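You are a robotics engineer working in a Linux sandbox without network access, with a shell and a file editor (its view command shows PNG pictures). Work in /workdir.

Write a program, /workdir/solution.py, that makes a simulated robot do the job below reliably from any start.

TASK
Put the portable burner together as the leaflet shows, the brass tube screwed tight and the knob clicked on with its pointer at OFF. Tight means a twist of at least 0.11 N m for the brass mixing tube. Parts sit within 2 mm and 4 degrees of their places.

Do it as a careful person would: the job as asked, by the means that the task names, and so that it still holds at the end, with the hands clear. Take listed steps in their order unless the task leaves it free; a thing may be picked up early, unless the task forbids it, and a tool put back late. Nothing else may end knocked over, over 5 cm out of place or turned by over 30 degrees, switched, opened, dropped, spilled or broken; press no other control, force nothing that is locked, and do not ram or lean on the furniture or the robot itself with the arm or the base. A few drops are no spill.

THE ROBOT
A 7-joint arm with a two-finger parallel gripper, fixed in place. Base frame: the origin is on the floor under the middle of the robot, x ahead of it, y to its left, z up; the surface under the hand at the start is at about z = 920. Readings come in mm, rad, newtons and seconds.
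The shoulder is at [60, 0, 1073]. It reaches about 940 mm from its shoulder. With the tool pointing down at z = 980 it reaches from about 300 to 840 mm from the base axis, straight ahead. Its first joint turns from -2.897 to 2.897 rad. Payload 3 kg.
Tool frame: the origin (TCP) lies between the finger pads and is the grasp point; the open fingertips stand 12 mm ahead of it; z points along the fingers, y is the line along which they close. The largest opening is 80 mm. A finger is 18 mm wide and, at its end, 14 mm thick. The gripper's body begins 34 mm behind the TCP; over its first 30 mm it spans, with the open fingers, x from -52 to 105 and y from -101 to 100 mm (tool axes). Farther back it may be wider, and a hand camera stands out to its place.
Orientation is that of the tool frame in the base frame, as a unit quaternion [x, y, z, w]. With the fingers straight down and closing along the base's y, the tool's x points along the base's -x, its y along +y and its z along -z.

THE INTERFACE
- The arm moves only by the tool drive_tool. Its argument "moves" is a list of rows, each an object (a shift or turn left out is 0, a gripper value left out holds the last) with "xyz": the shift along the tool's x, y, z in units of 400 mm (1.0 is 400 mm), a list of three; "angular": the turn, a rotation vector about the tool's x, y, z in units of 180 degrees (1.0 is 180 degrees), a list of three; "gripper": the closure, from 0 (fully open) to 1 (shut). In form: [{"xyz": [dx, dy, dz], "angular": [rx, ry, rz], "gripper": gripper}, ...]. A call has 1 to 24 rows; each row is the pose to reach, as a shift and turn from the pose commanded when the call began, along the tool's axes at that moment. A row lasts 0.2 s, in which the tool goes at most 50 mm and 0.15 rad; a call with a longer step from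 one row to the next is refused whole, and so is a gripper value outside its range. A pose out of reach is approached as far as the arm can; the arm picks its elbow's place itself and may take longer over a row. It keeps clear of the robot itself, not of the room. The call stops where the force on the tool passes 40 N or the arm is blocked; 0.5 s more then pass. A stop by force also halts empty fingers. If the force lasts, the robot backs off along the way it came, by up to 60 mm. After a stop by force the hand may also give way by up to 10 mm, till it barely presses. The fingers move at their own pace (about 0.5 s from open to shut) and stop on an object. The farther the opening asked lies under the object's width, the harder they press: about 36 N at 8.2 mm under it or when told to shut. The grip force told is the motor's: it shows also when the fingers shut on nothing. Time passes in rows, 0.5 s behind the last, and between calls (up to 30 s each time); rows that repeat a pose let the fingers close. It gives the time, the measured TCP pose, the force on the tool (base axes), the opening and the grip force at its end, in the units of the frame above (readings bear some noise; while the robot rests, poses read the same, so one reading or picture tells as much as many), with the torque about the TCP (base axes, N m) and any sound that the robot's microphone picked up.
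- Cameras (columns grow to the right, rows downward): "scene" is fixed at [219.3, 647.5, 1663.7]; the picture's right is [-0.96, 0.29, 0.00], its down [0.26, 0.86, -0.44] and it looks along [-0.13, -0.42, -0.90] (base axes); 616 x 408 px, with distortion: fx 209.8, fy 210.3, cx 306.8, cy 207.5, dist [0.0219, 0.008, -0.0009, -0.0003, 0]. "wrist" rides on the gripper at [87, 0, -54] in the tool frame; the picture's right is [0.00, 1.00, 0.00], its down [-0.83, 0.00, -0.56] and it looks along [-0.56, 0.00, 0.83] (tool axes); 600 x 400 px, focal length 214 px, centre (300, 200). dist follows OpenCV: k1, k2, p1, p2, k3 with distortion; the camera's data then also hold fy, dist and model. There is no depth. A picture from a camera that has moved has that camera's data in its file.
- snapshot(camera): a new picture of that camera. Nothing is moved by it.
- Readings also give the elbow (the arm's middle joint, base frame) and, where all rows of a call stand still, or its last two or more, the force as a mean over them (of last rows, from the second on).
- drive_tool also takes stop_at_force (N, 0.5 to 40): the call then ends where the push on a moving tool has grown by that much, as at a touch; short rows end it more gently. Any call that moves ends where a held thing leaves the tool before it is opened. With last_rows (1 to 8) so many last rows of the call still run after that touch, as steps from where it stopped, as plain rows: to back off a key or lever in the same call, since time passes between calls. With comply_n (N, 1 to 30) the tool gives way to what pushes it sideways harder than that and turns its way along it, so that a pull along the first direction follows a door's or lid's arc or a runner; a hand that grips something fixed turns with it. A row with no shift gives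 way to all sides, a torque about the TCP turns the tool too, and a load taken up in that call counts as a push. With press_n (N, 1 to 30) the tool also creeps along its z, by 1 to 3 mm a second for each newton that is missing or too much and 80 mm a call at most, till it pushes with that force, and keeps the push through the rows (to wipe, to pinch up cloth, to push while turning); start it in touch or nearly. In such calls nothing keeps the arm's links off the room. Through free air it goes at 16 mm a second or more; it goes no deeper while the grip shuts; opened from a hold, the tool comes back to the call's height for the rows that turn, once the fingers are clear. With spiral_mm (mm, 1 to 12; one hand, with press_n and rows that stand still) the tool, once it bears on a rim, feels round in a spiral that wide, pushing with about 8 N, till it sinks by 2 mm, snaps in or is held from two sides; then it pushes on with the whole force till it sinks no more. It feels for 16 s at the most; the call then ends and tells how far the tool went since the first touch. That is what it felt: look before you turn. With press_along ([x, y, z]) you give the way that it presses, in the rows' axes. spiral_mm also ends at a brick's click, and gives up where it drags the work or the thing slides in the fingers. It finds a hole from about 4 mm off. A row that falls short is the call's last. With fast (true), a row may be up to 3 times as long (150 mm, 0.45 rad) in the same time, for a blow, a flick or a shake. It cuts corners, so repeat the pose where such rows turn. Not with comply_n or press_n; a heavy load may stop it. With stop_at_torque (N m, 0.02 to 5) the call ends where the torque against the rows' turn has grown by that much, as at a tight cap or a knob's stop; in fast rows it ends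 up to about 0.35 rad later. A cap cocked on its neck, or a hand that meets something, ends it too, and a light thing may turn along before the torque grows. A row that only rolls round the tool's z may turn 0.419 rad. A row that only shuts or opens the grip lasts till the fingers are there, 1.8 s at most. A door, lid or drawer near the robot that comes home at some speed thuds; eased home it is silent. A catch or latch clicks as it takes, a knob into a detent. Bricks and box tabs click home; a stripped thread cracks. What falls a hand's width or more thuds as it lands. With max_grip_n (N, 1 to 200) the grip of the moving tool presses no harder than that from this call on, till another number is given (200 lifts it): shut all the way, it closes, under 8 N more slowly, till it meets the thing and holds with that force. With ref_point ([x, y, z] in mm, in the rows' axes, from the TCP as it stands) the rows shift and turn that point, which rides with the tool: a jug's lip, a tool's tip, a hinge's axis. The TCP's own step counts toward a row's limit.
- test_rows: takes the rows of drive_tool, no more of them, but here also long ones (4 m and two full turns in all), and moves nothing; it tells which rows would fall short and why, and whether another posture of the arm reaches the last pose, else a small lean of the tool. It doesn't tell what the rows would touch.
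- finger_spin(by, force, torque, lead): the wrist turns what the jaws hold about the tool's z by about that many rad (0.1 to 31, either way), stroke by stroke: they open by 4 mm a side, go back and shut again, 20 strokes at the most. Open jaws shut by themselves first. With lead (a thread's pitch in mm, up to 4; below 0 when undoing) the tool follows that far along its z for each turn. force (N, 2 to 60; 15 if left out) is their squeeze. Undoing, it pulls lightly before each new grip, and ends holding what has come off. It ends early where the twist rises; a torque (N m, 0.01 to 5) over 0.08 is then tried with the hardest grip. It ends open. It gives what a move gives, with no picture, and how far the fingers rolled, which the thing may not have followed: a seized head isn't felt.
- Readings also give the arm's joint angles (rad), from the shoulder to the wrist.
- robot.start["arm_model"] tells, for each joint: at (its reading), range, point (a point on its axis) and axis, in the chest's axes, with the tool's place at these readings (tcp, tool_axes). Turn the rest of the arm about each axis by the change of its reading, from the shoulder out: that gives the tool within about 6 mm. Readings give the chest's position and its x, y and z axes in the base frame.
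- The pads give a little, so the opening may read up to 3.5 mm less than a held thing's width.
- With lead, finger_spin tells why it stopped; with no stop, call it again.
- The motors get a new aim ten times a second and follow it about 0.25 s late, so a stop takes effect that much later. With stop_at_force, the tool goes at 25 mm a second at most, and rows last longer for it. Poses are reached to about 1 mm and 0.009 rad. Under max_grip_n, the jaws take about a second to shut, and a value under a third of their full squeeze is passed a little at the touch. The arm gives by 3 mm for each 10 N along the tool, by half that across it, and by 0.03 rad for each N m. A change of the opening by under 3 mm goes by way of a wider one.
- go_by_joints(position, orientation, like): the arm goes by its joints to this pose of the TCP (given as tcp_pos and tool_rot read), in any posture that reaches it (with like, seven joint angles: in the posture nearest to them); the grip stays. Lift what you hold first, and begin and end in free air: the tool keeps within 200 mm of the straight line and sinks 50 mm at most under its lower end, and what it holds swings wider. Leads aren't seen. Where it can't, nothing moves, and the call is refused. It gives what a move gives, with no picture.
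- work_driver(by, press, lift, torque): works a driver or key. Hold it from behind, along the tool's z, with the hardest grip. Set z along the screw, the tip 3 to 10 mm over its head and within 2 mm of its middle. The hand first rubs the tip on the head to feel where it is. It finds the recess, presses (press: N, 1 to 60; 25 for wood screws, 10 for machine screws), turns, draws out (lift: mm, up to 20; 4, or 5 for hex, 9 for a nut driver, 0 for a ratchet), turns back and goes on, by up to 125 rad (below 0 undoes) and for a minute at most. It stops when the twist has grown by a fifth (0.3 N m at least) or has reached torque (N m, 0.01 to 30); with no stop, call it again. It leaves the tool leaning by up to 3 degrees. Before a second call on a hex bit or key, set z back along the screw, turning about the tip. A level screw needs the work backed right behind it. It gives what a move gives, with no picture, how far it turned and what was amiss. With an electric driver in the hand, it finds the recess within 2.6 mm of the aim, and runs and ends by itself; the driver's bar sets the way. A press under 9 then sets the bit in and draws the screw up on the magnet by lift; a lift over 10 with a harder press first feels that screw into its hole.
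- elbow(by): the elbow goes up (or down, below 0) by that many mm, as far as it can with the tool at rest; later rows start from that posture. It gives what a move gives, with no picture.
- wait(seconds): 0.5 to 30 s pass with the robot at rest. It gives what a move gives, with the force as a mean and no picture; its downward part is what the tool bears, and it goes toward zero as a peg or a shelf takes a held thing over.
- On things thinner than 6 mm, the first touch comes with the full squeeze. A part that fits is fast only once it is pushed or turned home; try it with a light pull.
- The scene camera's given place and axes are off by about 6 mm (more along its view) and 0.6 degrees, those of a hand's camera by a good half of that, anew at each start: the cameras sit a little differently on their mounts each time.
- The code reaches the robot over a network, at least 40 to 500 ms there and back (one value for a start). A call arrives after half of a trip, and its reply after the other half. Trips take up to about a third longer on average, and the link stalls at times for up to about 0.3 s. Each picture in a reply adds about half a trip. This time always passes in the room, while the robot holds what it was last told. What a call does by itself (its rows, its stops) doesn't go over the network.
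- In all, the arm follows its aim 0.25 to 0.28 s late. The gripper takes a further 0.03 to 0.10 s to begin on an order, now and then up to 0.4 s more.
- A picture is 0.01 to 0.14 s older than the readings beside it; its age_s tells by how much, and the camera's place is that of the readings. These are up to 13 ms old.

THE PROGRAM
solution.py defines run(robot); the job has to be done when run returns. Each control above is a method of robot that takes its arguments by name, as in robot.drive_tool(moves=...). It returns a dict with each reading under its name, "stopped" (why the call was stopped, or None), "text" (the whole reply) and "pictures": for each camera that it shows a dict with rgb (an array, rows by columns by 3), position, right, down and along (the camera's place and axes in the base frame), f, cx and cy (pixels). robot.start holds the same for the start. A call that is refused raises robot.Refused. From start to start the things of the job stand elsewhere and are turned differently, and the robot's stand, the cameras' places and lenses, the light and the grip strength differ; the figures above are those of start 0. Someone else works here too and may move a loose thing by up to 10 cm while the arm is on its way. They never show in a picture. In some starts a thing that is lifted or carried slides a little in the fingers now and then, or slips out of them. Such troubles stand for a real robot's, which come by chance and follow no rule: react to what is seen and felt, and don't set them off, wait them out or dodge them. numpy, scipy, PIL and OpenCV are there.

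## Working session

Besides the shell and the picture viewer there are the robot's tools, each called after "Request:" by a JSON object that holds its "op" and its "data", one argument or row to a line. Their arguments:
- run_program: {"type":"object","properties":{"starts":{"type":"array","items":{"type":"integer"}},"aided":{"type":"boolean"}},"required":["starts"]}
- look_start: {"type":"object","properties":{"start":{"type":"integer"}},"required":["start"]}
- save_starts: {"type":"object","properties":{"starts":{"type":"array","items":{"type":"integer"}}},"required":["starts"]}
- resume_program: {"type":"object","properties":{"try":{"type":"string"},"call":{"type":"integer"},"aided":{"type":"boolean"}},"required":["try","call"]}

Start 0 reads:
clock: 0.0
tcp_pos: [432.2, -173.2, 1225.2]
tool_rot: [0.0, 1.0, 0.0, 0.0]
wrist_force: [0.3, -0.4, 0.4]
moment: [0.0, 0.0, 0.01]
finger_gap: 79.8
grip_force: 0.1
joint angles: [-0.37, -0.466, -0.051, 2.147, -0.023, 1.461, -0.414]
elbow: [-3.1, 20.7, 1387.7]
chest position: [0.1, -0.2, 1073.2]
chest axes: [[1.0, -0.0002, 0.0], [0.0002, 1.0, 0.0], [0.0, 0.0, 1.0]]
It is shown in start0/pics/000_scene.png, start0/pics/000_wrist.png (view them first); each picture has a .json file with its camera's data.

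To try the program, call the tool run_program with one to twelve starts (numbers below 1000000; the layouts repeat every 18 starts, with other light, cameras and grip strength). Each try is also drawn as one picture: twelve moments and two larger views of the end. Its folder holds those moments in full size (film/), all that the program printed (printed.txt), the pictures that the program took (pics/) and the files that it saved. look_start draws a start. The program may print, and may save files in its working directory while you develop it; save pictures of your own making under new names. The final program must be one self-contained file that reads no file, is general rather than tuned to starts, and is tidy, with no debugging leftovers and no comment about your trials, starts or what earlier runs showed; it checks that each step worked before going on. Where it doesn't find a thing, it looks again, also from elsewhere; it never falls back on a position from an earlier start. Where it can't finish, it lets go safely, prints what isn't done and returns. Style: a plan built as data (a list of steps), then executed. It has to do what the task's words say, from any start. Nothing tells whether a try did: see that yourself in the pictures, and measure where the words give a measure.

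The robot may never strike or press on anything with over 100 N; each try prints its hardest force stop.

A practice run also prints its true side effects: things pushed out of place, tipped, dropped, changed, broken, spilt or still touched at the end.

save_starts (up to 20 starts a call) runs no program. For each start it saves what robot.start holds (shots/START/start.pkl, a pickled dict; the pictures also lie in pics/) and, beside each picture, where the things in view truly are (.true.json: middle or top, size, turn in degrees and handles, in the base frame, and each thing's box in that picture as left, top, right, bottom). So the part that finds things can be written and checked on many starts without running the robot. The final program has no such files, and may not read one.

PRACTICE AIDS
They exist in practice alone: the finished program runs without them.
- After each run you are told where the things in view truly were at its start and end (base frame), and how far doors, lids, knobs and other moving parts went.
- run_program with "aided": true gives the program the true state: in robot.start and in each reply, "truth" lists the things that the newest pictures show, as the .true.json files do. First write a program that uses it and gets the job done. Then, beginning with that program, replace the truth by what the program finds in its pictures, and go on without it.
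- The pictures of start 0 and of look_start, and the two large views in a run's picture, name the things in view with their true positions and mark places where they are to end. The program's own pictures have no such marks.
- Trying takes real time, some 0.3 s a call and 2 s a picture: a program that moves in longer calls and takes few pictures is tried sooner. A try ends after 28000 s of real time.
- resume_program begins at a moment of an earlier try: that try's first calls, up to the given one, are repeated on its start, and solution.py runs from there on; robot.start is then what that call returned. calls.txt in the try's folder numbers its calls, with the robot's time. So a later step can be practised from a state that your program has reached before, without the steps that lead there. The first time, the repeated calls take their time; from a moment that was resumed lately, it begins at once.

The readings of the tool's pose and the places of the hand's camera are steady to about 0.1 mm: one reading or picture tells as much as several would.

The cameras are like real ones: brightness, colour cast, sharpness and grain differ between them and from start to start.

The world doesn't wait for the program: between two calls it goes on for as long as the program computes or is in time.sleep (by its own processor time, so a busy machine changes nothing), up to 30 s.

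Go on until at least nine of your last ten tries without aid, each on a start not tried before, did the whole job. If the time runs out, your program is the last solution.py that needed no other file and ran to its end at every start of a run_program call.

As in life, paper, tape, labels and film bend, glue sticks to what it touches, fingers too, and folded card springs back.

```bash
cd /workdir; ls -laR . | head -50; cat start0/pics/*.json; nproc; free -g; python3 -c "import cv2, scipy, numpy, sys; print(cv2.__version__, scipy.__version__, numpy.__version__, sys.version)"
```

```text
.:
total 16
drwxr-xr-x  4 agent agent 4096 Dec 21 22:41 .
drwxr-xr-x 22 root  root  4096 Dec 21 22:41 ..
drwxr-xr-x  2 agent agent 4096 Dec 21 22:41 pics
drwxr-xr-x  3 agent agent 4096 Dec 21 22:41 start0

./pics:
total 8
drwxr-xr-x 2 agent agent 4096 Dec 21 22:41 .
drwxr-xr-x 4 agent agent 4096 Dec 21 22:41 ..

./start0:
total 12
drwxr-xr-x 3 agent agent 4096 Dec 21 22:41 .
drwxr-xr-x 4 agent agent 4096 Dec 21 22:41 ..
drwxr-xr-x 2 agent agent 4096 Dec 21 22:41 pics

./start0/pics:
total 732
drwxr-xr-x 2 agent agent   4096 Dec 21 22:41 .
drwxr-xr-x 3 agent agent   4096 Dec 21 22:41 ..
-rw-r--r-- 1 agent agent    273 Jan  1  1970 000_scene.json
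-rw-r--r-- 1 agent agent 389982 Jan  1  1970 000_scene.png
-rw-r--r-- 1 agent agent    195 Jan  1  1970 000_wrist.json
-rw-r--r-- 1 agent agent 337160 Jan  1  1970 000_wrist.png
{"position": [219.3, 647.5, 1663.7], "right": [-0.9566, 0.2914, 0.0], "down": [0.2613, 0.8578, -0.4426], "along": [-0.129, -0.4234, -0.8967], "f": 209.8, "cx": 306.8, "cy": 207.5, "fy": 210.3, "dist": [0.0219, 0.008, -0.0009, -0.0003, 0], "model": "radial", "age_s": 0.119}{"position": [346.2, -173.1, 1278.9], "right": [0.0016, 1.0, 0.0008], "down": [0.8281, -0.0017, 0.5607], "along": [0.5607, -0.0002, -0.8281], "f": 214.2, "cx": 300.0, "cy": 200.0, "age_s": 0.019}2
               total        used        free      shared  buff/cache   available
Mem:               3           0           3           0           0           3
Swap:              0           0           0
4.12.0 1.16.1 2.3.5 3.13.15 (main, Aug  5 2026, 12:25:43) [GCC 15.3.0]
```

View /workdir/start0/pics/000_scene.png

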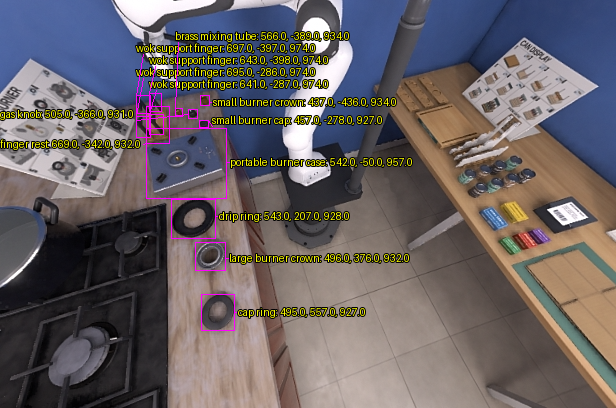

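View /workdir/start0/pics/000_wrist.png

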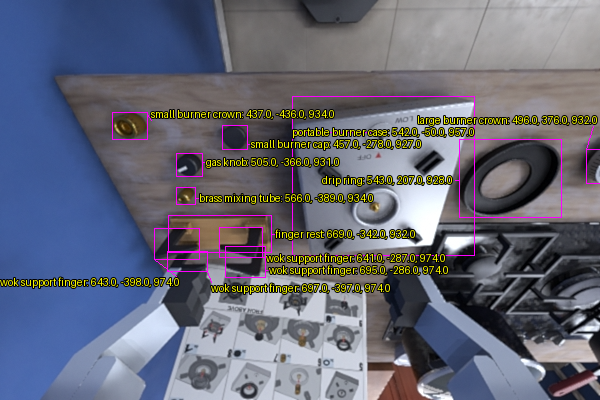

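Request:
{"op": "save_starts", "data": {
  "starts": [0,1,2,3,4,5,6,7,8,9,10,11,12,13,14,15,16,17]
}}

```text
shots/0: start.pkl, pics/000_scene.true.json, pics/000_wrist.true.json
shots/1: start.pkl, pics/000_scene.true.json, pics/000_wrist.true.json
shots/2: start.pkl, pics/000_scene.true.json, pics/000_wrist.true.json
shots/3: start.pkl, pics/000_scene.true.json, pics/000_wrist.true.json
shots/4: start.pkl, pics/000_scene.true.json, pics/000_wrist.true.json
shots/5: start.pkl, pics/000_scene.true.json, pics/000_wrist.true.json
shots/6: start.pkl, pics/000_scene.true.json, pics/000_wrist.true.json
shots/7: start.pkl, pics/000_scene.true.json, pics/000_wrist.true.json
shots/8: start.pkl, pics/000_scene.true.json, pics/000_wrist.true.json
shots/9: start.pkl, pics/000_scene.true.json, pics/000_wrist.true.json
shots/10: start.pkl, pics/000_scene.true.json, pics/000_wrist.true.json
shots/11: start.pkl, pics/000_scene.true.json, pics/000_wrist.true.json
shots/12: start.pkl, pics/000_scene.true.json, pics/000_wrist.true.json
shots/13: start.pkl, pics/000_scene.true.json, pics/000_wrist.true.json
shots/14: start.pkl, pics/000_scene.true.json, pics/000_wrist.true.json
shots/15: start.pkl, pics/000_scene.true.json, pics/000_wrist.true.json
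shots/16: start.pkl, pics/000_scene.true.json, pics/000_wrist.true.json
shots/17: start.pkl, pics/000_scene.true.json, pics/000_wrist.true.json
```

```bash
cd /workdir; ls -R shots/0; cat shots/0/pics/000_scene.true.json; echo; cat shots/0/pics/000_wrist.true.json; python3 -c "
import pickle
d=pickle.load(open('shots/0/start.pkl','rb'))
for k,v in d.items():
    if k=='pictures':
        for c,p in v.items(): print(c,{a:(b if a!='rgb' else b.shape) for a,b in p.items()})
    else: print(k,':',v)
"
```

```text
shots/0:
pics
start.pkl

shots/0/pics:
000_scene.json
000_scene.png
000_scene.true.json
000_wrist.json
000_wrist.png
000_wrist.true.json
{"time_s": 0.0, "things": [{"name": "portable burner case", "centre": [542.0, -50.0, 957.0], "size": [240.0, 262.0, 74.0], "yaw": -83.0, "tilt": 0, "foot_top_z": [920.0, 994.0], "box": [146, 128, 226, 198]}, {"name": "drip ring", "centre": [543.0, 207.0, 928.0], "size": [152.0, 152.0, 16.0], "yaw": -84.0, "tilt": 0, "foot_top_z": [920.0, 936.0], "box": [171, 199, 215, 238]}, {"name": "large burner crown", "centre": [496.0, 376.0, 932.0], "size": [96.0, 96.0, 24.0], "yaw": 84.0, "tilt": 0, "foot_top_z": [920.0, 944.0], "box": [195, 242, 225, 270]}, {"name": "cap ring", "centre": [495.0, 557.0, 927.0], "size": [98.0, 98.0, 14.0], "yaw": 71.0, "tilt": 0, "foot_top_z": [920.0, 934.0], "box": [201, 294, 234, 330]}, {"name": "small burner crown", "centre": [437.0, -436.0, 934.0], "size": [34.0, 34.0, 28.0], "yaw": 0.0, "tilt": 0, "foot_top_z": [920.0, 948.0], "box": [200, 95, 209, 105]}, {"name": "small burner cap", "centre": [457.0, -278.0, 927.0], "size": [38.0, 38.0, 15.0], "yaw": -173.0, "tilt": 0, "foot_top_z": [920.0, 935.0], "box": [199, 120, 208, 127]}, {"name": "wok support finger", "centre": [641.0, -287.0, 974.0], "size": [71.0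, 8.0, 84.0], "yaw": 91.0, "tilt": 0, "foot_top_z": [932.0, 1016.0], "box": [149, 114, 163, 134]}, {"name": "wok support finger", "centre": [695.0, -286.0, 974.0], "size": [71.0, 8.0, 84.0], "yaw": 91.0, "tilt": 0, "foot_top_z": [932.0, 1016.0], "box": [136, 116, 150, 137]}, {"name": "wok support finger", "centre": [643.0, -398.0, 974.0], "size": [71.0, 8.0, 84.0], "yaw": -89.0, "tilt": 0, "foot_top_z": [932.0, 1016.0], "box": [149, 93, 161, 111]}, {"name": "wok support finger", "centre": [697.0, -397.0, 974.0], "size": [71.0, 8.0, 84.0], "yaw": -89.0, "tilt": 0, "foot_top_z": [932.0, 1016.0], "box": [136, 95, 150, 113]}, {"name": "brass mixing tube", "centre": [566.0, -389.0, 934.0], "size": [22.0, 22.0, 28.0], "yaw": -72.0, "tilt": 0, "foot_top_z": [920.0, 948.0], "box": [175, 108, 182, 116]}, {"name": "gas knob", "centre": [505.0, -366.0, 931.0], "size": [36.0, 36.0, 22.0], "yaw": -157.0, "tilt": 0, "foot_top_z": [920.0, 942.0], "box": [188, 109, 197, 118]}, {"name": "finger rest", "centre": [669.0, -342.0, 932.0], "size": [200.0, 90.0, 25.0], "yaw": -89.0, "tilt": 0, "foot_top_z": [920.0, 945.0], "box": [146, 106, 169, 143]}]}
{"time_s": 0.0, "things": [{"name": "portable burner case", "centre": [542.0, -50.0, 957.0], "size": [240.0, 262.0, 74.0], "yaw": -83.0, "tilt": 0, "foot_top_z": [920.0, 994.0], "box": [292, 96, 474, 255]}, {"name": "drip ring", "centre": [543.0, 207.0, 928.0], "size": [152.0, 152.0, 16.0], "yaw": -84.0, "tilt": 0, "foot_top_z": [920.0, 936.0], "box": [459, 139, 561, 217]}, {"name": "large burner crown", "centre": [496.0, 376.0, 932.0], "size": [96.0, 96.0, 24.0], "yaw": 84.0, "tilt": 0, "foot_top_z": [920.0, 944.0], "box": [586, 149, 600, 183]}, {"name": "cap ring", "centre": [495.0, 557.0, 927.0], "size": [98.0, 98.0, 14.0], "yaw": 71.0, "tilt":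 0, "foot_top_z": [920.0, 934.0]}, {"name": "small burner crown", "centre": [437.0, -436.0, 934.0], "size": [34.0, 34.0, 28.0], "yaw": 0.0, "tilt": 0, "foot_top_z": [920.0, 948.0], "box": [112, 112, 147, 139]}, {"name": "small burner cap", "centre": [457.0, -278.0, 927.0], "size": [38.0, 38.0, 15.0], "yaw": -173.0, "tilt": 0, "foot_top_z": [920.0, 935.0], "box": [222, 125, 247, 149]}, {"name": "wok support finger", "centre": [641.0, -287.0, 974.0], "size": [71.0, 8.0, 84.0], "yaw": 91.0, "tilt": 0, "foot_top_z": [932.0, 1016.0], "box": [219, 227, 262, 257]}, {"name": "wok support finger", "centre": [695.0, -286.0, 974.0], "size": [71.0, 8.0, 84.0], "yaw": 91.0, "tilt": 0, "foot_top_z": [932.0, 1016.0], "box": [225, 246, 265, 277]}, {"name": "wok support finger", "centre": [643.0, -398.0, 974.0], "size": [71.0, 8.0, 84.0], "yaw": -89.0, "tilt": 0, "foot_top_z": [932.0, 1016.0], "box": [154, 228, 199, 259]}, {"name": "wok support finger", "centre": [697.0, -397.0, 974.0], "size": [71.0, 8.0, 84.0], "yaw": -89.0, "tilt": 0, "foot_top_z": [932.0, 1016.0], "box": [167, 251, 207, 271]}, {"name": "brass mixing tube", "centre": [566.0, -389.0, 934.0], "size": [22.0, 22.0, 28.0], "yaw": -72.0, "tilt": 0, "foot_top_z": [920.0, 948.0], "box": [176, 187, 195, 204]}, {"name": "gas knob", "centre": [505.0, -366.0, 931.0], "size": [36.0, 36.0, 22.0], "yaw": -157.0, "tilt": 0, "foot_top_z": [920.0, 942.0], "box": [176, 153, 202, 176]}, {"name": "finger rest", "centre": [669.0, -342.0, 932.0], "size": [200.0, 90.0, 25.0], "yaw": -89.0, "tilt": 0, "foot_top_z": [920.0, 945.0], "box": [168, 215, 271, 252]}]}stopped : None
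text : clock: 0.0
tcp_pos: [432.2, -173.2, 1225.2]
tool_rot: [0.0, 1.0, 0.0, 0.0]
wrist_force: [0.3, -0.4, 0.4]
moment: [0.0, 0.0, 0.01]
finger_gap: 79.8
grip_force: 0.1
joint angles: [-0.37, -0.466, -0.051, 2.147, -0.023, 1.461, -0.414]
elbow: [-3.1, 20.7, 1387.7]
chest position: [0.1, -0.2, 1073.2]
chest axes: [[1.0, -0.0002, 0.0], [0.0002, 1.0, 0.0], [0.0, 0.0, 1.0]]
clock : 0.0
tcp_pos : [432.2, -173.2, 1225.2]
tool_rot : [0.0, 1.0, 0.0, 0.0]
wrist_force : [0.3, -0.4, 0.4]
moment : [0.0, 0.0, 0.01]
finger_gap : 79.8
grip_force : 0.1
joint angles : [-0.37, -0.466, -0.051, 2.147, -0.023, 1.461, -0.414]
elbow : [-3.1, 20.7, 1387.7]
chest position : [0.1, -0.2, 1073.2]
chest axes : [[1.0, -0.0002, 0.0], [0.0002, 1.0, 0.0], [0.0, 0.0, 1.0]]
scene {'position': array([ 219.3,  647.5, 1663.7]), 'right': array([-0.9566,  0.2914,  0.    ]), 'down': array([ 0.2613,  0.8578, -0.4426]), 'along': array([-0.129 , -0.4234, -0.8967]), 'f': 209.8, 'cx': 306.8, 'cy': 207.5, 'fy': 210.3, 'dist': array([ 0.0219,  0.008 , -0.0009, -0.0003,  0.    ]), 'model': 'radial', 'age_s': 0.119, 'rgb': (408, 616, 3)}
wrist {'position': array([ 346.2, -173.1, 1278.9]), 'right': array([1.6e-03, 1.0e+00, 8.0e-04]), 'down': array([ 0.8281, -0.0017,  0.5607]), 'along': array([ 5.607e-01, -2.000e-04, -8.281e-01]), 'f': 214.2, 'cx': 300.0, 'cy': 200.0, 'age_s': 0.019, 'rgb': (400, 600, 3)}
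arm_model : {'at': [-0.37053, -0.46635, -0.05061, 2.14675, -0.02286, 1.46084, -0.41312], 'range': [[-2.86234, 2.86234], [-1.72788, 1.72788], [-2.86234, 2.86234], [0.10472, 3.03687], [-2.86234, 2.86234], [-0.57596, 3.12414], [-3.64774, 2.07694]], 'point': [[60.0, 0.0, 0.0], [60.0, 0.0, 0.0], [-72.5, 51.5, 282.2], [-5.4, 20.9, 319.3], [351.7, -137.7, 359.1], [351.7, -137.7, 359.1], [432.3, -173.0, 252.1]], 'axis': [[0.0, 0.0, 1.0], [0.3622, 0.9321, 0.0], [-0.4192, 0.1629, 0.8932], [0.4038, 0.9146, 0.0227], [0.9103, -0.3991, -0.1098], [0.4016, 0.9158, 0.0001], [-0.0001, 0.0001, -1.0]], 'slides': [False, False, False, False, False, False, False], 'tcp': [432.3, -173.0, 152.1], 'tool_axes': [[-1.0, 0.0001, 0.0001], [0.0001, 1.0, 0.0001], [-0.0001, 0.0001, -1.0]]}
```

```bash
cd /workdir; cat > tools_view.py <<'EOF'
import json,sys
from PIL import Image
for s in range(18):
    t=json.load(open(f'shots/{s}/pics/000_scene.true.json'))['things']
    t2=json.load(open(f'shots/{s}/pics/000_wrist.true.json'))['things']
    import pickle
    d=pickle.load(open(f'shots/{s}/start.pkl','rb'))
    print('---',s,d['tcp_pos'],d['tool_rot'],d['chest position'],d['pictures']['scene']['position'],d['pictures']['scene']['rgb'].shape,d['pictures']['scene']['f'],d['pictures']['wrist']['rgb'].shape,d['pictures']['wrist']['f'])
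    for x in t: print('   ',x['name'],x['centre'],x['size'],x['yaw'],x['tilt'],x['foot_top_z'])
EOF
python3 tools_view.py | head -130
```

```text
--- 0 [432.2, -173.2, 1225.2] [0.0, 1.0, 0.0, 0.0] [0.1, -0.2, 1073.2] [ 219.3  647.5 1663.7] (408, 616, 3) 209.8 (400, 600, 3) 214.2
    portable burner case [542.0, -50.0, 957.0] [240.0, 262.0, 74.0] -83.0 0 [920.0, 994.0]
    drip ring [543.0, 207.0, 928.0] [152.0, 152.0, 16.0] -84.0 0 [920.0, 936.0]
    large burner crown [496.0, 376.0, 932.0] [96.0, 96.0, 24.0] 84.0 0 [920.0, 944.0]
    cap ring [495.0, 557.0, 927.0] [98.0, 98.0, 14.0] 71.0 0 [920.0, 934.0]
    small burner crown [437.0, -436.0, 934.0] [34.0, 34.0, 28.0] 0.0 0 [920.0, 948.0]
    small burner cap [457.0, -278.0, 927.0] [38.0, 38.0, 15.0] -173.0 0 [920.0, 935.0]
    wok support finger [641.0, -287.0, 974.0] [71.0, 8.0, 84.0] 91.0 0 [932.0, 1016.0]
    wok support finger [695.0, -286.0, 974.0] [71.0, 8.0, 84.0] 91.0 0 [932.0, 1016.0]
    wok support finger [643.0, -398.0, 974.0] [71.0, 8.0, 84.0] -89.0 0 [932.0, 1016.0]
    wok support finger [697.0, -397.0, 974.0] [71.0, 8.0, 84.0] -89.0 0 [932.0, 1016.0]
    brass mixing tube [566.0, -389.0, 934.0] [22.0, 22.0, 28.0] -72.0 0 [920.0, 948.0]
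    gas knob [505.0, -366.0, 931.0] [36.0, 36.0, 22.0] -157.0 0 [920.0, 942.0]
    finger rest [669.0, -342.0, 932.0] [200.0, 90.0, 25.0] -89.0 0 [920.0, 945.0]
--- 1 [443.5, -216.2, 1240.8] [0.0, 1.0, 0.0, 0.0] [-0.1, 0.0, 1072.9] [ 222.7  498.5 1664. ] (408, 616, 3) 292.1 (400, 600, 3) 214.2
    portable burner case [438.0, 34.0, 957.0] [240.0, 262.0, 74.0] -92.0 0 [920.0, 994.0]
    drip ring [419.0, 264.0, 928.0] [152.0, 152.0, 16.0] -80.0 0 [920.0, 936.0]
    large burner crown [428.0, 441.0, 932.0] [96.0, 96.0, 24.0] 70.0 0 [920.0, 944.0]
    cap ring [431.0, 574.0, 927.0] [98.0, 98.0, 14.0] 6.0 0 [920.0, 934.0]
    small burner crown [446.0, -144.0, 934.0] [34.0, 34.0, 28.0] 121.0 0 [920.0, 948.0]
    small burner cap [351.0, -272.0, 927.0] [38.0, 38.0, 15.0] -118.0 0 [920.0, 935.0]
    wok support finger [511.0, -173.0, 974.0] [71.0, 8.0, 84.0] 90.0 0 [932.0, 1016.0]
    wok support finger [565.0, -173.0, 974.0] [71.0, 8.0, 84.0] 90.0 0 [932.0, 1016.0]
    wok support finger [511.0, -284.0, 974.0] [71.0, 8.0, 84.0] -90.0 0 [932.0, 1016.0]
    wok support finger [565.0, -284.0, 974.0] [71.0, 8.0, 84.0] -90.0 0 [932.0, 1016.0]
    brass mixing tube [361.0, -135.0, 934.0] [22.0, 22.0, 28.0] 93.0 0 [920.0, 948.0]
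    gas knob [451.0, -230.0, 931.0] [36.0, 36.0, 22.0] -62.0 0 [920.0, 942.0]
    finger rest [538.0, -229.0, 932.0] [200.0, 90.0, 25.0] -90.0 0 [920.0, 945.0]
    portable burner leaflet [779.0, -136.0, 1053.0] [420.0, 193.0, 265.0] -103.0 0 [920.0, 1185.0]
--- 2 [449.5, -88.1, 1215.5] [0.0, 1.0, 0.0, 0.0] [0.0, 0.1, 1073.1] [ 398.6  647.  1664.1] (408, 616, 3) 245.4 (400, 600, 3) 214.2
    portable burner case [505.0, 52.0, 957.0] [240.0, 262.0, 74.0] -85.0 0 [920.0, 994.0]
    drip ring [437.0, 278.0, 928.0] [152.0, 152.0, 16.0] -88.0 0 [920.0, 936.0]
    large burner crown [437.0, 434.0, 932.0] [96.0, 96.0, 24.0] -76.0 0 [920.0, 944.0]
    cap ring [429.0, 580.0, 927.0] [98.0, 98.0, 14.0] 100.0 0 [920.0, 934.0]
    small burner crown [745.0, -241.0, 934.0] [34.0, 34.0, 28.0] -150.0 0 [920.0, 948.0]
    small burner cap [376.0, -228.0, 927.0] [38.0, 38.0, 15.0] 143.0 0 [920.0, 935.0]
    wok support finger [556.0, -194.0, 974.0] [71.0, 8.0, 84.0] 98.0 0 [932.0, 1016.0]
    wok support finger [610.0, -187.0, 974.0] [71.0, 8.0, 84.0] 98.0 0 [932.0, 1016.0]
    wok support finger [571.0, -304.0, 974.0] [71.0, 8.0, 84.0] -82.0 0 [932.0, 1016.0]
    wok support finger [625.0, -297.0, 974.0] [71.0, 8.0, 84.0] -82.0 0 [932.0, 1016.0]
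    brass mixing tube [440.0, -134.0, 934.0] [22.0, 22.0, 28.0] -80.0 0 [920.0, 948.0]
    gas knob [491.0, -243.0, 931.0] [36.0, 36.0, 22.0] 166.0 0 [920.0, 942.0]
    finger rest [591.0, -245.0, 932.0] [200.0, 90.0, 25.0] -82.0 0 [920.0, 945.0]
--- 3 [459.3, -16.4, 1281.3] [0.0, 1.0, 0.0, 0.0] [-0.1, 0.2, 1073.0] [ 397.9  647.3 1664.2] (408, 616, 3) 241.3 (400, 600, 3) 214.2
    portable burner case [410.0, 350.0, 957.0] [240.0, 262.0, 74.0] -49.0 0 [920.0, 994.0]
    drip ring [213.0, 479.0, 928.0] [152.0, 152.0, 16.0] 51.0 0 [920.0, 936.0]
    large burner crown [72.0, 569.0, 932.0] [96.0, 96.0, 24.0] -38.0 0 [920.0, 944.0]
    cap ring [2.0, 699.0, 927.0] [98.0, 98.0, 14.0] 157.0 0 [920.0, 934.0]
    small burner crown [633.0, 164.0, 934.0] [34.0, 34.0, 28.0] -116.0 0 [920.0, 948.0]
    small burner cap [458.0, 147.0, 927.0] [38.0, 38.0, 15.0] 19.0 0 [920.0, 935.0]
    wok support finger [671.0, 301.0, 974.0] [71.0, 8.0, 84.0] 123.0 0 [932.0, 1016.0]
    wok support finger [716.0, 330.0, 974.0] [71.0, 8.0, 84.0] 123.0 0 [932.0, 1016.0]
    wok support finger [731.0, 208.0, 974.0] [71.0, 8.0, 84.0] -57.0 0 [932.0, 1016.0]
    wok support finger [777.0, 237.0, 974.0] [71.0, 8.0, 84.0] -57.0 0 [932.0, 1016.0]
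    brass mixing tube [554.0, 153.0, 934.0] [22.0, 22.0, 28.0] -2.0 0 [920.0, 948.0]
    gas knob [734.0, 93.0, 931.0] [36.0, 36.0, 22.0] -79.0 0 [920.0, 942.0]
--- 4 [350.4, 397.9, 1220.9] [0.0, 1.0, 0.0, 0.0] [-0.0, -0.0, 1073.2] [ 398.9  648.5 1663.4] (408, 616, 3) 298.7 (400, 600, 3) 214.2
    portable burner case [446.0, 456.0, 957.0] [240.0, 262.0, 74.0] -45.0 0 [920.0, 994.0]
    drip ring [295.0, 617.0, 928.0] [152.0, 152.0, 16.0] -38.0 0 [920.0, 936.0]
    large burner crown [110.0, 667.0, 932.0] [96.0, 96.0, 24.0] -37.0 0 [920.0, 944.0]
    cap ring [91.0, 833.0, 927.0] [98.0, 98.0, 14.0] -143.0 0 [920.0, 934.0]
    small burner crown [650.0, 512.0, 934.0] [34.0, 34.0, 28.0] -151.0 0 [920.0, 948.0]
    small burner cap [739.0, 149.0, 927.0] [38.0, 38.0, 15.0] -156.0 0 [920.0, 935.0]
    wok support finger [623.0, 349.0, 974.0] [71.0, 8.0, 84.0] 116.0 0 [932.0, 1016.0]
    wok support finger [672.0, 373.0, 974.0] [71.0, 8.0, 84.0] 116.0 0 [932.0, 1016.0]
    wok support finger [673.0, 249.0, 974.0] [71.0, 8.0, 84.0] -64.0 0 [932.0, 1016.0]
    wok support finger [721.0, 273.0, 974.0] [71.0, 8.0, 84.0] -64.0 0 [932.0, 1016.0]
    brass mixing tube [524.0, 249.0, 934.0] [22.0, 22.0, 28.0] -156.0 0 [920.0, 948.0]
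    gas knob [676.0, 118.0, 931.0] [36.0, 36.0, 22.0] 138.0 0 [920.0, 942.0]
    finger rest [672.0, 311.0, 932.0] [200.0, 90.0, 25.0] -64.0 0 [920.0, 945.0]
--- 5 [349.0, -242.4, 1209.9] [0.0, 1.0, 0.0, 0.0] [-0.1, -0.0, 1072.9] [ 220.6  496.8 1504.1] (408, 616, 3) 202.7 (400, 600, 3) 214.2
    portable burner case [601.0, 0.0, 957.0] [240.0, 262.0, 74.0] -90.0 0 [920.0, 994.0]
    drip ring [547.0, 224.0, 928.0] [152.0, 152.0, 16.0] -98.0 0 [920.0, 936.0]
    large burner crown [560.0, 399.0, 932.0] [96.0, 96.0, 24.0] -76.0 0 [920.0, 944.0]
    cap ring [619.0, 545.0, 927.0] [98.0, 98.0, 14.0] 145.0 0 [920.0, 934.0]
    small burner crown [609.0, -344.0, 934.0] [34.0, 34.0, 28.0] -76.0 0 [920.0, 948.0]
    small burner cap [595.0, -208.0, 927.0] [38.0, 38.0, 15.0] -105.0 0 [920.0, 935.0]
    wok support finger [732.0, -211.0, 974.0] [71.0, 8.0, 84.0] 83.0 0 [932.0, 1016.0]
    wok support finger [785.0, -217.0, 974.0] [71.0, 8.0, 84.0] 83.0 0 [932.0, 1016.0]
    wok support finger [719.0, -321.0, 974.0] [71.0, 8.0, 84.0] -97.0 0 [932.0, 1016.0]
    wok support finger [773.0, -327.0, 974.0] [71.0, 8.0, 84.0] -97.0 0 [932.0, 1016.0]
    brass mixing tube [483.0, -180.0, 934.0] [22.0, 22.0, 28.0] -135.0 0 [920.0, 948.0]
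    gas knob [662.0, -281.0, 931.0] [36.0, 36.0, 22.0] 3.0 0 [920.0, 942.0]
--- 6 [449.1, 239.3, 1216.4] [0.0, 1.0, 0.0, 0.0] [0.1, -0.1, 1073.0] [  53.2  647.2 1504.8] (408, 616, 3) 276.8 (400, 600, 3) 214.2
    portable burner case [581.0, 44.0, 957.0] [240.0, 262.0, 74.0] -92.0 0 [920.0, 994.0]
    drip ring [508.0, 276.0, 928.0] [152.0, 152.0, 16.0] -87.0 0 [920.0, 936.0]
    large burner crown [544.0, 438.0, 932.0] [96.0, 96.0, 24.0] 150.0 0 [920.0, 944.0]
    cap ring [565.0, 653.0, 927.0] [98.0, 98.0, 14.0] -104.0 0 [920.0, 934.0]
    small burner crown [558.0, -363.0, 934.0] [34.0, 34.0, 28.0] -11.0 0 [920.0, 948.0]
    small burner cap [763.0, -261.0, 927.0] [38.0, 38.0, 15.0] 153.0 0 [920.0, 935.0]
    wok support finger [611.0, -156.0, 974.0] [71.0, 8.0, 84.0] 88.0 0 [932.0, 1016.0]
    wok support finger [665.0, -159.0, 974.0] [71.0, 8.0, 84.0] 88.0 0 [932.0, 1016.0]
    wok support finger [606.0, -267.0, 974.0] [71.0, 8.0, 84.0] -92.0 0 [932.0, 1016.0]
    wok support finger [660.0, -270.0, 974.0] [71.0, 8.0, 84.0] -92.0 0 [932.0, 1016.0]
    brass mixing tube [458.0, -122.0, 934.0] [22.0, 22.0, 28.0] 131.0 0 [920.0, 948.0]
    gas knob [529.0, -261.0, 931.0] [36.0, 36.0, 22.0] -24.0 0 [920.0, 942.0]
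--- 7 [370.1, -92.0, 1272.0] [0.0, 1.0, 0.0, 0.0] [0.0, -0.0, 1072.9] [  54.1  499.4 1664.8] (408, 616, 3) 253.2 (400, 600, 3) 214.2
    portable burner case [520.0, -3.0, 957.0] [240.0, 262.0, 74.0] -88.0 0 [920.0, 994.0]
    drip ring [457.0, 234.0, 928.0] [152.0, 152.0, 16.0] -14.0 0 [920.0, 936.0]
    large burner crown [400.0, 410.0, 932.0] [96.0, 96.0, 24.0] -12.0 0 [920.0, 944.0]
    cap ring [478.0, 558.0, 927.0] [98.0, 98.0, 14.0] -150.0 0 [920.0, 934.0]
    small burner crown [698.0, -82.0, 934.0] [34.0, 34.0, 28.0] 155.0 0 [920.0, 948.0]
    small burner cap [704.0, -297.0, 927.0] [38.0, 38.0, 15.0] -62.0 0 [920.0, 935.0]
    wok support finger [517.0, -203.0, 974.0] [71.0, 8.0, 84.0] 102.0 0 [932.0, 1016.0]
    wok support finger [570.0, -192.0, 974.0] [71.0, 8.0, 84.0] 102.0 0 [932.0, 1016.0]
    wok support finger [541.0, -312.0, 974.0] [71.0, 8.0, 84.0] -78.0 0 [932.0, 1016.0]
    wok support finger [593.0, -300.0, 974.0] [71.0, 8.0, 84.0] -78.0 0 [932.0, 1016.0]
    brass mixing tube [461.0, -187.0, 934.0] [22.0, 22.0, 28.0] -100.0 0 [920.0, 948.0]
    gas knob [448.0, -277.0, 931.0] [36.0, 36.0, 22.0] 123.0 0 [920.0, 942.0]
    finger rest [555.0, -252.0, 932.0] [200.0, 90.0, 25.0] -78.0 0 [920.0, 945.0]
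--- 8 [524.5, 1.9, 1215.4] [0.0, 1.0, 0.0, 0.0] [0.1, -0.0, 1072.9] [ 400.4  646.4 1504.3] (408, 616, 3) 231.0 (400, 600, 3) 214.2
    portable burner case [574.0, 56.0, 957.0] [240.0, 262.0, 74.0] -94.0 0 [920.0, 994.0]
    drip ring [495.0, 278.0, 928.0] [152.0, 152.0, 16.0] -90.0 0 [920.0, 936.0]
    large burner crown [551.0, 438.0, 932.0] [96.0, 96.0, 24.0] 10.0 0 [920.0, 944.0]
    cap ring [465.0, 570.0, 927.0] [98.0, 98.0, 14.0] 92.0 0 [920.0, 934.0]
    small burner crown [692.0, -121.0, 934.0] [34.0, 34.0, 28.0] 99.0 0 [920.0, 948.0]
    small burner cap [472.0, -338.0, 927.0] [38.0, 38.0, 15.0] 88.0 0 [920.0, 935.0]
    wok support finger [575.0, -169.0, 974.0] [71.0, 8.0, 84.0] 92.0 0 [932.0, 1016.0]
    wok support finger [629.0, -167.0, 974.0] [71.0, 8.0, 84.0] 92.0 0 [932.0, 1016.0]
    wok support finger [579.0, -280.0, 974.0] [71.0, 8.0, 84.0] -88.0 0 [932.0, 1016.0]
    wok support finger [633.0, -278.0, 974.0] [71.0, 8.0, 84.0] -88.0 0 [932.0, 1016.0]
    brass mixing tube [514.0, -168.0, 934.0] [22.0, 22.0, 28.0] -115.0 0 [920.0, 948.0]
    gas knob [425.0, -242.0, 931.0] [36.0, 36.0, 22.0] -79.0 0 [920.0, 942.0]
    finger rest [604.0, -224.0, 932.0] [200.0, 90.0, 25.0] -88.0 0 [920.0, 945.0]
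--- 9 [397.7, 6.2, 1279.9] [0.0, 1.0, 0.0, 0.0] [0.0, -0.0, 1073.1] [ 400.   497.6 1663.6] (408, 616, 3) 224.5 (400, 600, 3) 214.2
    portable burner case [585.0, 1.0, 957.0] [240.0, 262.0, 74.0] -93.0 0 [920.0, 994.0]
    drip ring [536.0, 263.0, 928.0] [152.0, 152.0, 16.0] -87.0 0 [920.0, 936.0]
    large burner crown [564.0, 418.0, 932.0] [96.0, 96.0, 24.0] -98.0 0 [920.0, 944.0]
    cap ring [527.0, 623.0, 927.0] [98.0, 98.0, 14.0] -16.0 0 [920.0, 934.0]
    small burner crown [480.0, -229.0, 934.0] [34.0, 34.0, 28.0] 70.0 0 [920.0, 948.0]
```

```bash
cd /workdir; mkdir -p v; python3 -c "
from PIL import Image
for cam in ['scene','wrist']:
  for part in range(3):
    W=Image.new('RGB',(1280,1320))
    for i in range(6):
        im=Image.open(f'shots/{part*6+i}/pics/000_{cam}.png')
        im.thumbnail((640,440))
        W.paste(im,((i%2)*640,(i//2)*440))
    W.save(f'v/{cam}{part}.png')
"
```

```text
(no output)
```

View /workdir/v/wrist0.png

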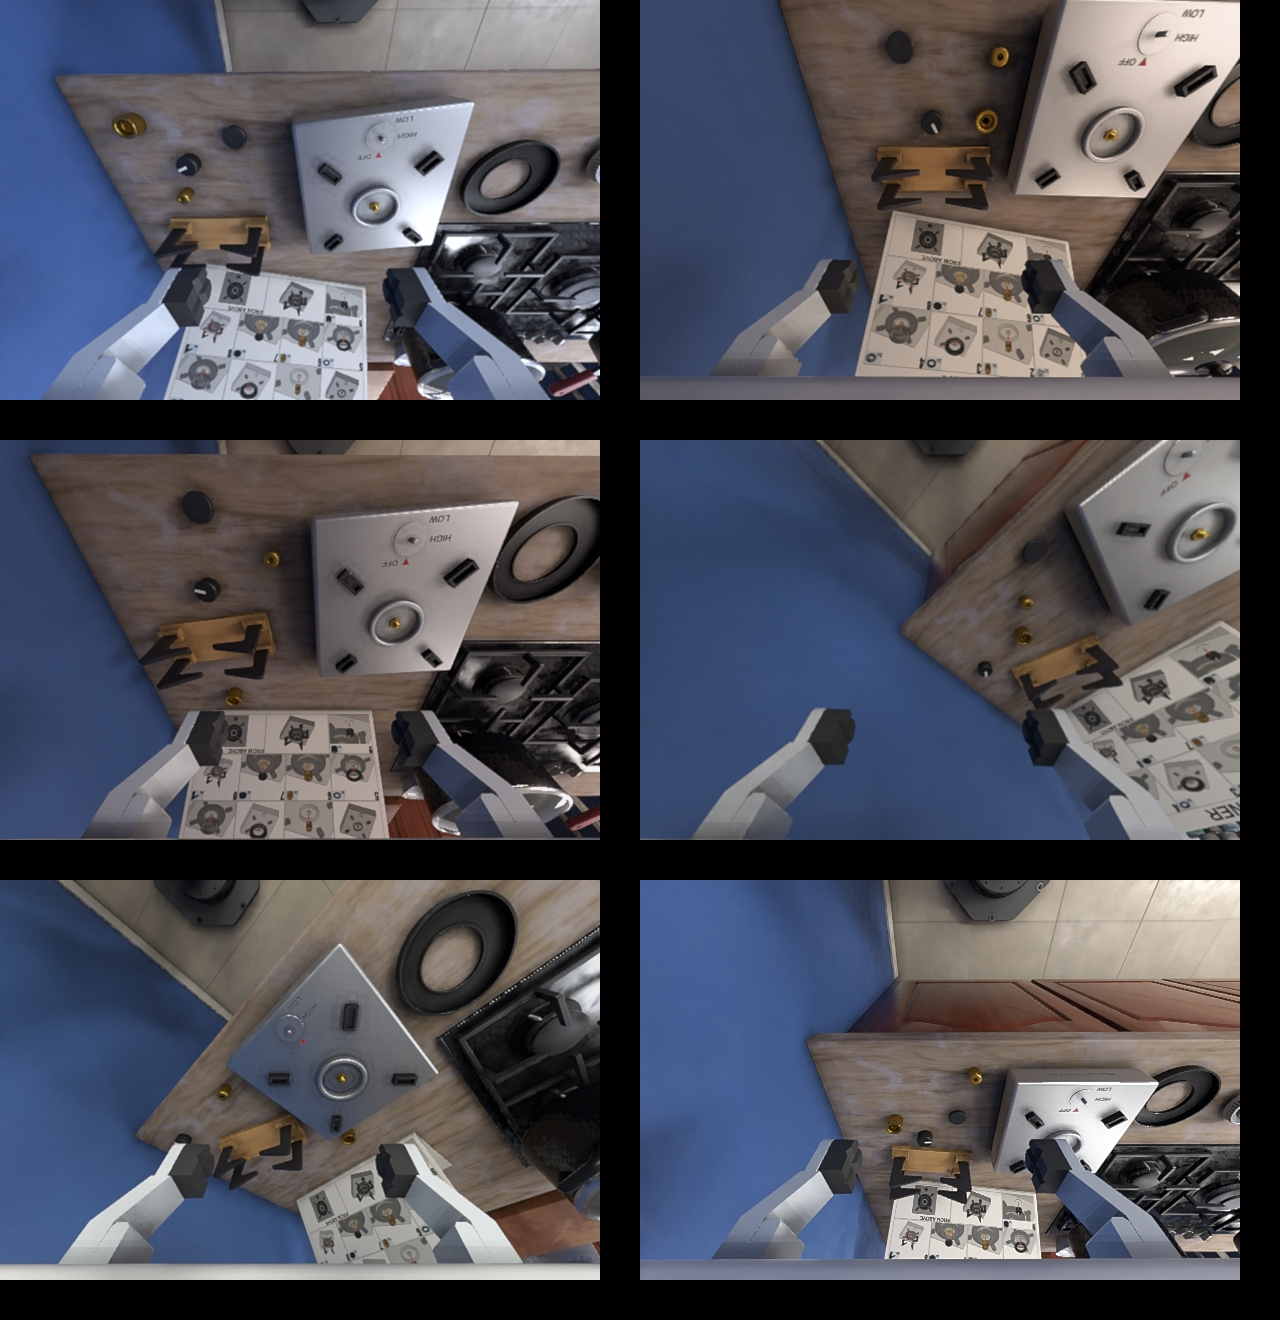

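View /workdir/v/scene0.png

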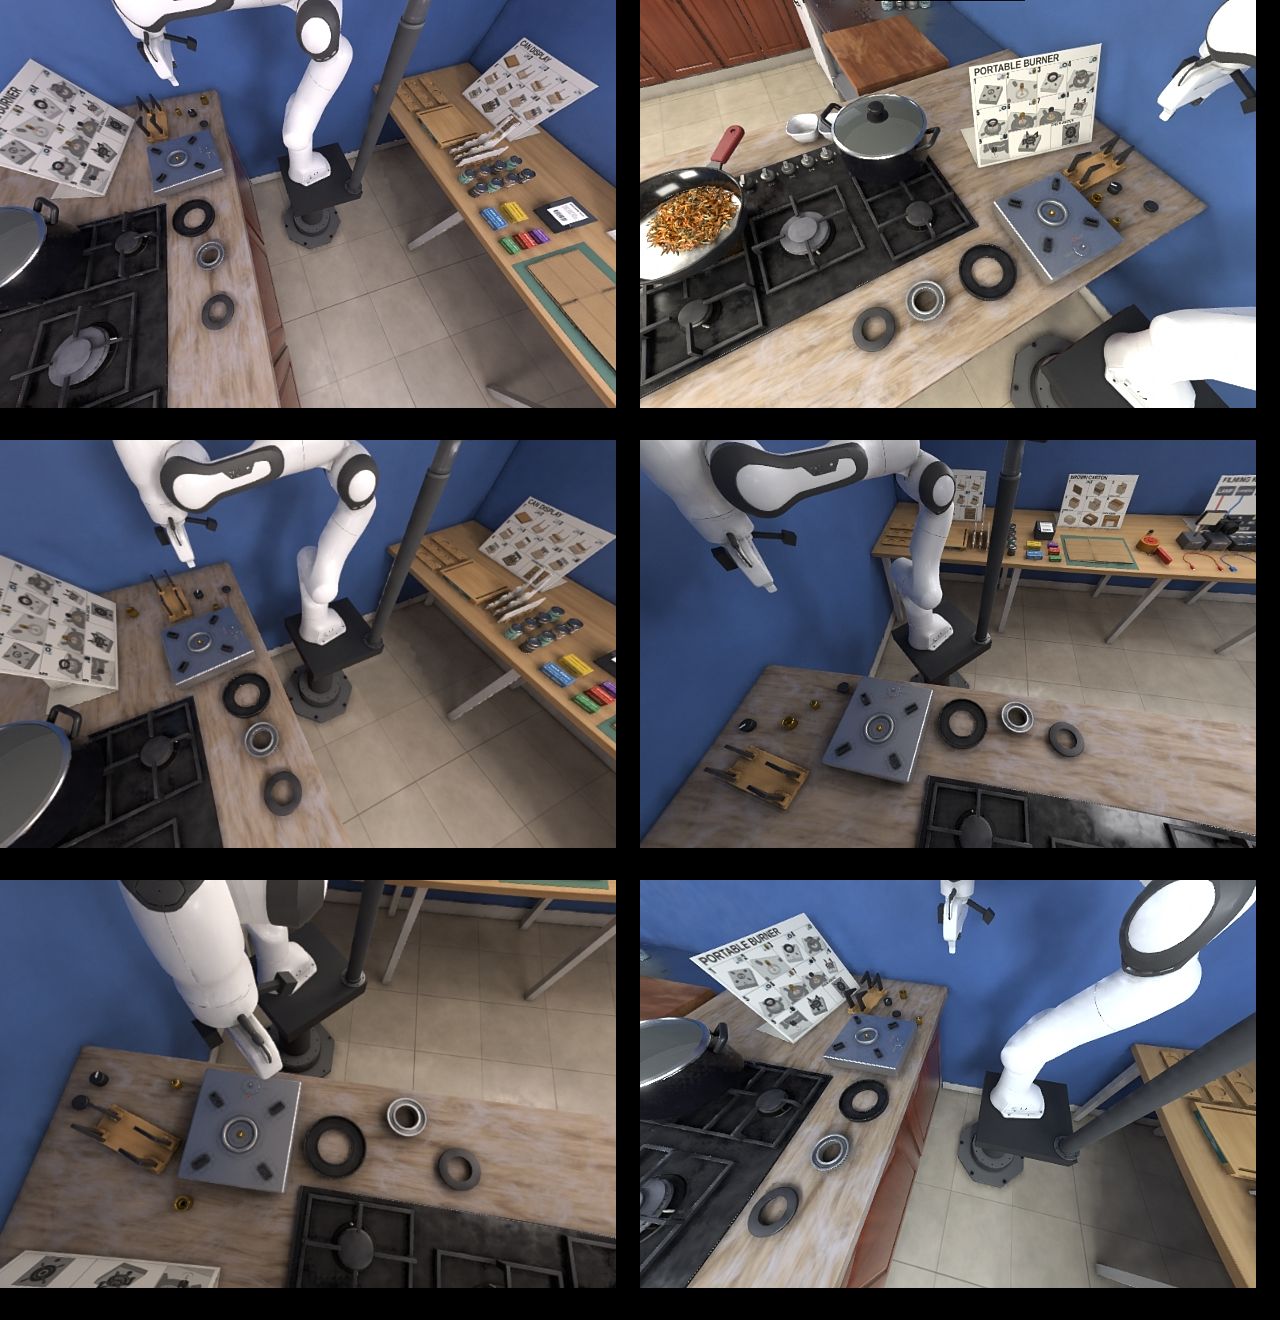

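Request:
{"op": "look_start", "data": {
  "start": 1
}}

```text
clock: 0.0
tcp_pos: [443.5, -216.2, 1240.8]
tool_rot: [0.0, 1.0, 0.0, 0.0]
wrist_force: [-1.3, 0.1, -0.5]
moment: [0.01, 0.01, -0.02]
finger_gap: 79.8
grip_force: 0.1
joint angles: [-0.45, -0.37, -0.051, 2.023, -0.019, 1.489, -0.496]
elbow: [25.3, 12.9, 1396.0]
chest position: [-0.1, 0.0, 1072.9]
chest axes: [[1.0, 0.0, 0.0], [0.0, 1.0, 0.0], [0.0, 0.0, 1.0]]
pictures: runs/002_start1/pics/000_scene.png, runs/002_start1/pics/000_wrist.png
```

View /workdir/runs/002_start1/pics/000_scene.png

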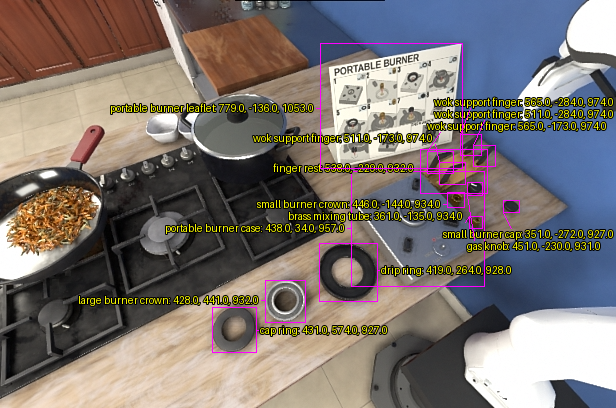

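```bash
cd /workdir; python3 tools_view.py | tail -n +126 | grep -v "wok support" | cut -c1-150 | sed 's/\.0//g'
```

```text
    portable burner case [585, 1, 957] [240, 262, 74] -93 0 [920, 994]
    drip ring [536, 263, 928] [152, 152, 16] -87 0 [920, 936]
    large burner crown [564, 418, 932] [96, 96, 24] -98 0 [920, 944]
    cap ring [527, 623, 927] [98, 98, 14] -16 0 [920, 934]
    small burner crown [480, -229, 934] [34, 34, 28] 70 0 [920, 948]
    small burner cap [768, -288, 927] [38, 38, 15] -9 0 [920, 935]
    brass mixing tube [530, -177, 934] [22, 22, 28] 157 0 [920, 948]
    gas knob [597, -243, 931] [36, 36, 22] -69 0 [920, 942]
--- 10 [228.1, 482.7, 1185] [0, 1, 0, 0] [0.1, -0.2, 1072.9] [ 399.8  648.7 1503.3] (408, 616, 3) 236.8 (400, 600, 3) 214.2
    portable burner case [436, 386, 957] [240, 262, 74] -45 0 [920, 994]
    drip ring [199, 468, 928] [152, 152, 16] -46 0 [920, 936]
    large burner crown [100, 627, 932] [96, 96, 24] 157 0 [920, 944]
    cap ring [-8, 748, 927] [98, 98, 14] 44 0 [920, 934]
    small burner crown [562, 86, 934] [34, 34, 28] 90 0 [920, 948]
    small burner cap [688, 60, 927] [38, 38, 15] 122 0 [920, 935]
    brass mixing tube [574, 172, 934] [22, 22, 28] 26 0 [920, 948]
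    gas knob [619, 48, 931] [36, 36, 22] 134 0 [920, 942]
--- 11 [410.3, -226.7, 1264.7] [0, 1, 0, 0] [-0, -0, 1073] [  53.6  497.9 1504.9] (408, 616, 3) 260.1 (400, 600, 3) 214.2
    portable burner case [501, 0, 957] [240, 262, 74] -90 0 [920, 994]
    drip ring [431, 254, 928] [152, 152, 16] -90 0 [920, 936]
    large burner crown [489, 402, 932] [96, 96, 24] 4 0 [920, 944]
    cap ring [434, 540, 927] [98, 98, 14] 141 0 [920, 934]
    small burner crown [484, -322, 934] [34, 34, 28] 34 0 [920, 948]
    small burner cap [484, -173, 927] [38, 38, 15] 5 0 [920, 935]
    brass mixing tube [384, -173, 934] [22, 22, 28] -104 0 [920, 948]
    gas knob [441, -257, 931] [36, 36, 22] -73 0 [920, 942]
    finger rest [640, -247, 932] [200, 90, 25] -101 0 [920, 945]
--- 12 [277.5, 481.5, 1237.8] [0, 1, 0, 0] [-0.1, 0.1, 1072.9] [ 399.   647.6 1503.7] (408, 616, 3) 238.4 (400, 600, 3) 214.2
    portable burner case [441, 377, 957] [240, 262, 74] -45 0 [920, 994]
    drip ring [222, 473, 928] [152, 152, 16] -46 0 [920, 936]
    large burner crown [118, 592, 932] [96, 96, 24] 20 0 [920, 944]
    cap ring [18, 717, 927] [98, 98, 14] -15 0 [920, 934]
    small burner crown [614, 35, 934] [34, 34, 28] -89 0 [920, 948]
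    small burner cap [698, 143, 927] [38, 38, 15] 137 0 [920, 935]
    brass mixing tube [572, 245, 934] [22, 22, 28] -91 0 [920, 948]
    gas knob [650, 88, 931] [36, 36, 22] 57 0 [920, 942]
--- 13 [323.1, -269.5, 1200.2] [-001, 1, 0, 0] [0, 0.1, 1073.1] [ 219.9  497.8 1663.5] (408, 616, 3) 202.7 (400, 600, 3) 214.2
    portable burner case [587, -11, 957] [240, 262, 74] -94 0 [920, 994]
    drip ring [482, 244, 928] [152, 152, 16] -1 0 [920, 936]
    large burner crown [501, 409, 932] [96, 96, 24] -124 0 [920, 944]
    cap ring [478, 618, 927] [98, 98, 14] -96 0 [920, 934]
    small burner crown [702, -263, 934] [34, 34, 28] 26 0 [920, 948]
    small burner cap [687, -404, 927] [38, 38, 15] -33 0 [920, 935]
    brass mixing tube [429, -180, 934] [22, 22, 28] -112 0 [920, 948]
    gas knob [461, -333, 931] [36, 36, 22] -125 0 [920, 942]
    finger rest [572, -262, 932] [200, 90, 25] -86 0 [920, 945]
--- 14 [336, -192.1, 1261.9] [0, 1, 0, 0] [0, -0, 1073] [ 400.2  497.6 1663.6] (408, 616, 3) 202.7 (400, 600, 3) 214.2
    portable burner case [451, 0, 957] [240, 262, 74] -90 0 [920, 994]
    drip ring [365, 244, 928] [152, 152, 16] -9 0 [920, 936]
    large burner crown [386, 429, 932] [96, 96, 24] -105 0 [920, 944]
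    cap ring [432, 593, 927] [98, 98, 14] 5 0 [920, 934]
    small burner crown [337, -256, 934] [34, 34, 28] 168 0 [920, 948]
    small burner cap [442, -173, 927] [38, 38, 15] 110 0 [920, 935]
    brass mixing tube [366, -162, 934] [22, 22, 28] -13 0 [920, 948]
    gas knob [407, -330, 931] [36, 36, 22] -84 0 [920, 942]
    finger rest [587, -282, 932] [200, 90, 25] -64 0 [920, 945]
--- 15 [514.7, 6.3, 1247.3] [0, 1, 0, 0] [-0.2, -0.1, 1073] [ 398.3  645.9 1660.7] (408, 616, 3) 269.3 (400, 600, 3) 214.2
    portable burner case [400, 411, 957] [240, 262, 74] -47 0 [920, 994]
    drip ring [209, 551, 928] [152, 152, 16] -53 0 [920, 936]
    large burner crown [99, 660, 932] [96, 96, 24] -48 0 [920, 944]
    cap ring [9, 772, 927] [98, 98, 14] -94 0 [920, 934]
    small burner crown [717, 470, 934] [34, 34, 28] -23 0 [920, 948]
    small burner cap [536, 267, 927] [38, 38, 15] -58 0 [920, 935]
    brass mixing tube [452, 243, 934] [22, 22, 28] -43 0 [920, 948]
    gas knob [613, 200, 931] [36, 36, 22] 42 0 [920, 942]
--- 16 [422.9, -19.5, 1289.6] [0, 1, 0, 0] [0, 0.1, 1073] [ 399.7  646.5 1664.2] (408, 616, 3) 254.1 (400, 600, 3) 214.2
    portable burner case [452, -102, 957] [240, 262, 74] -90 0 [920, 994]
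    drip ring [422, 148, 928] [152, 152, 16] 100 0 [920, 936]
    large burner crown [481, 320, 932] [96, 96, 24] -89 0 [920, 944]
    cap ring [406, 519, 927] [98, 98, 14] 26 0 [920, 934]
    small burner crown [334, -343, 934] [34, 34, 28] -106 0 [920, 948]
    small burner cap [445, -299, 927] [38, 38, 15] 171 0 [920, 935]
    brass mixing tube [388, -324, 934] [22, 22, 28] 161 0 [920, 948]
    gas knob [362, -413, 931] [36, 36, 22] -94 0 [920, 942]
--- 17 [462.6, 37.2, 1275.2] [0, 1, 0, 0] [0, -0.2, 1073] [ 223.6  494.2 1500.2] (408, 616, 3) 207.2 (400, 600, 3) 214.2
    portable burner case [492, -103, 957] [240, 262, 74] -86 0 [920, 994]
    drip ring [451, 137, 928] [152, 152, 16] -87 0 [920, 936]
    large burner crown [467, 314, 932] [96, 96, 24] -124 0 [920, 944]
    cap ring [408, 467, 927] [98, 98, 14] -67 0 [920, 934]
    small burner crown [403, -352, 934] [34, 34, 28] 47 0 [920, 948]
    small burner cap [731, -449, 927] [38, 38, 15] -138 0 [920, 935]
    brass mixing tube [392, -288, 934] [22, 22, 28] 62 0 [920, 948]
    gas knob [474, -480, 931] [36, 36, 22] -83 0 [920, 942]
```

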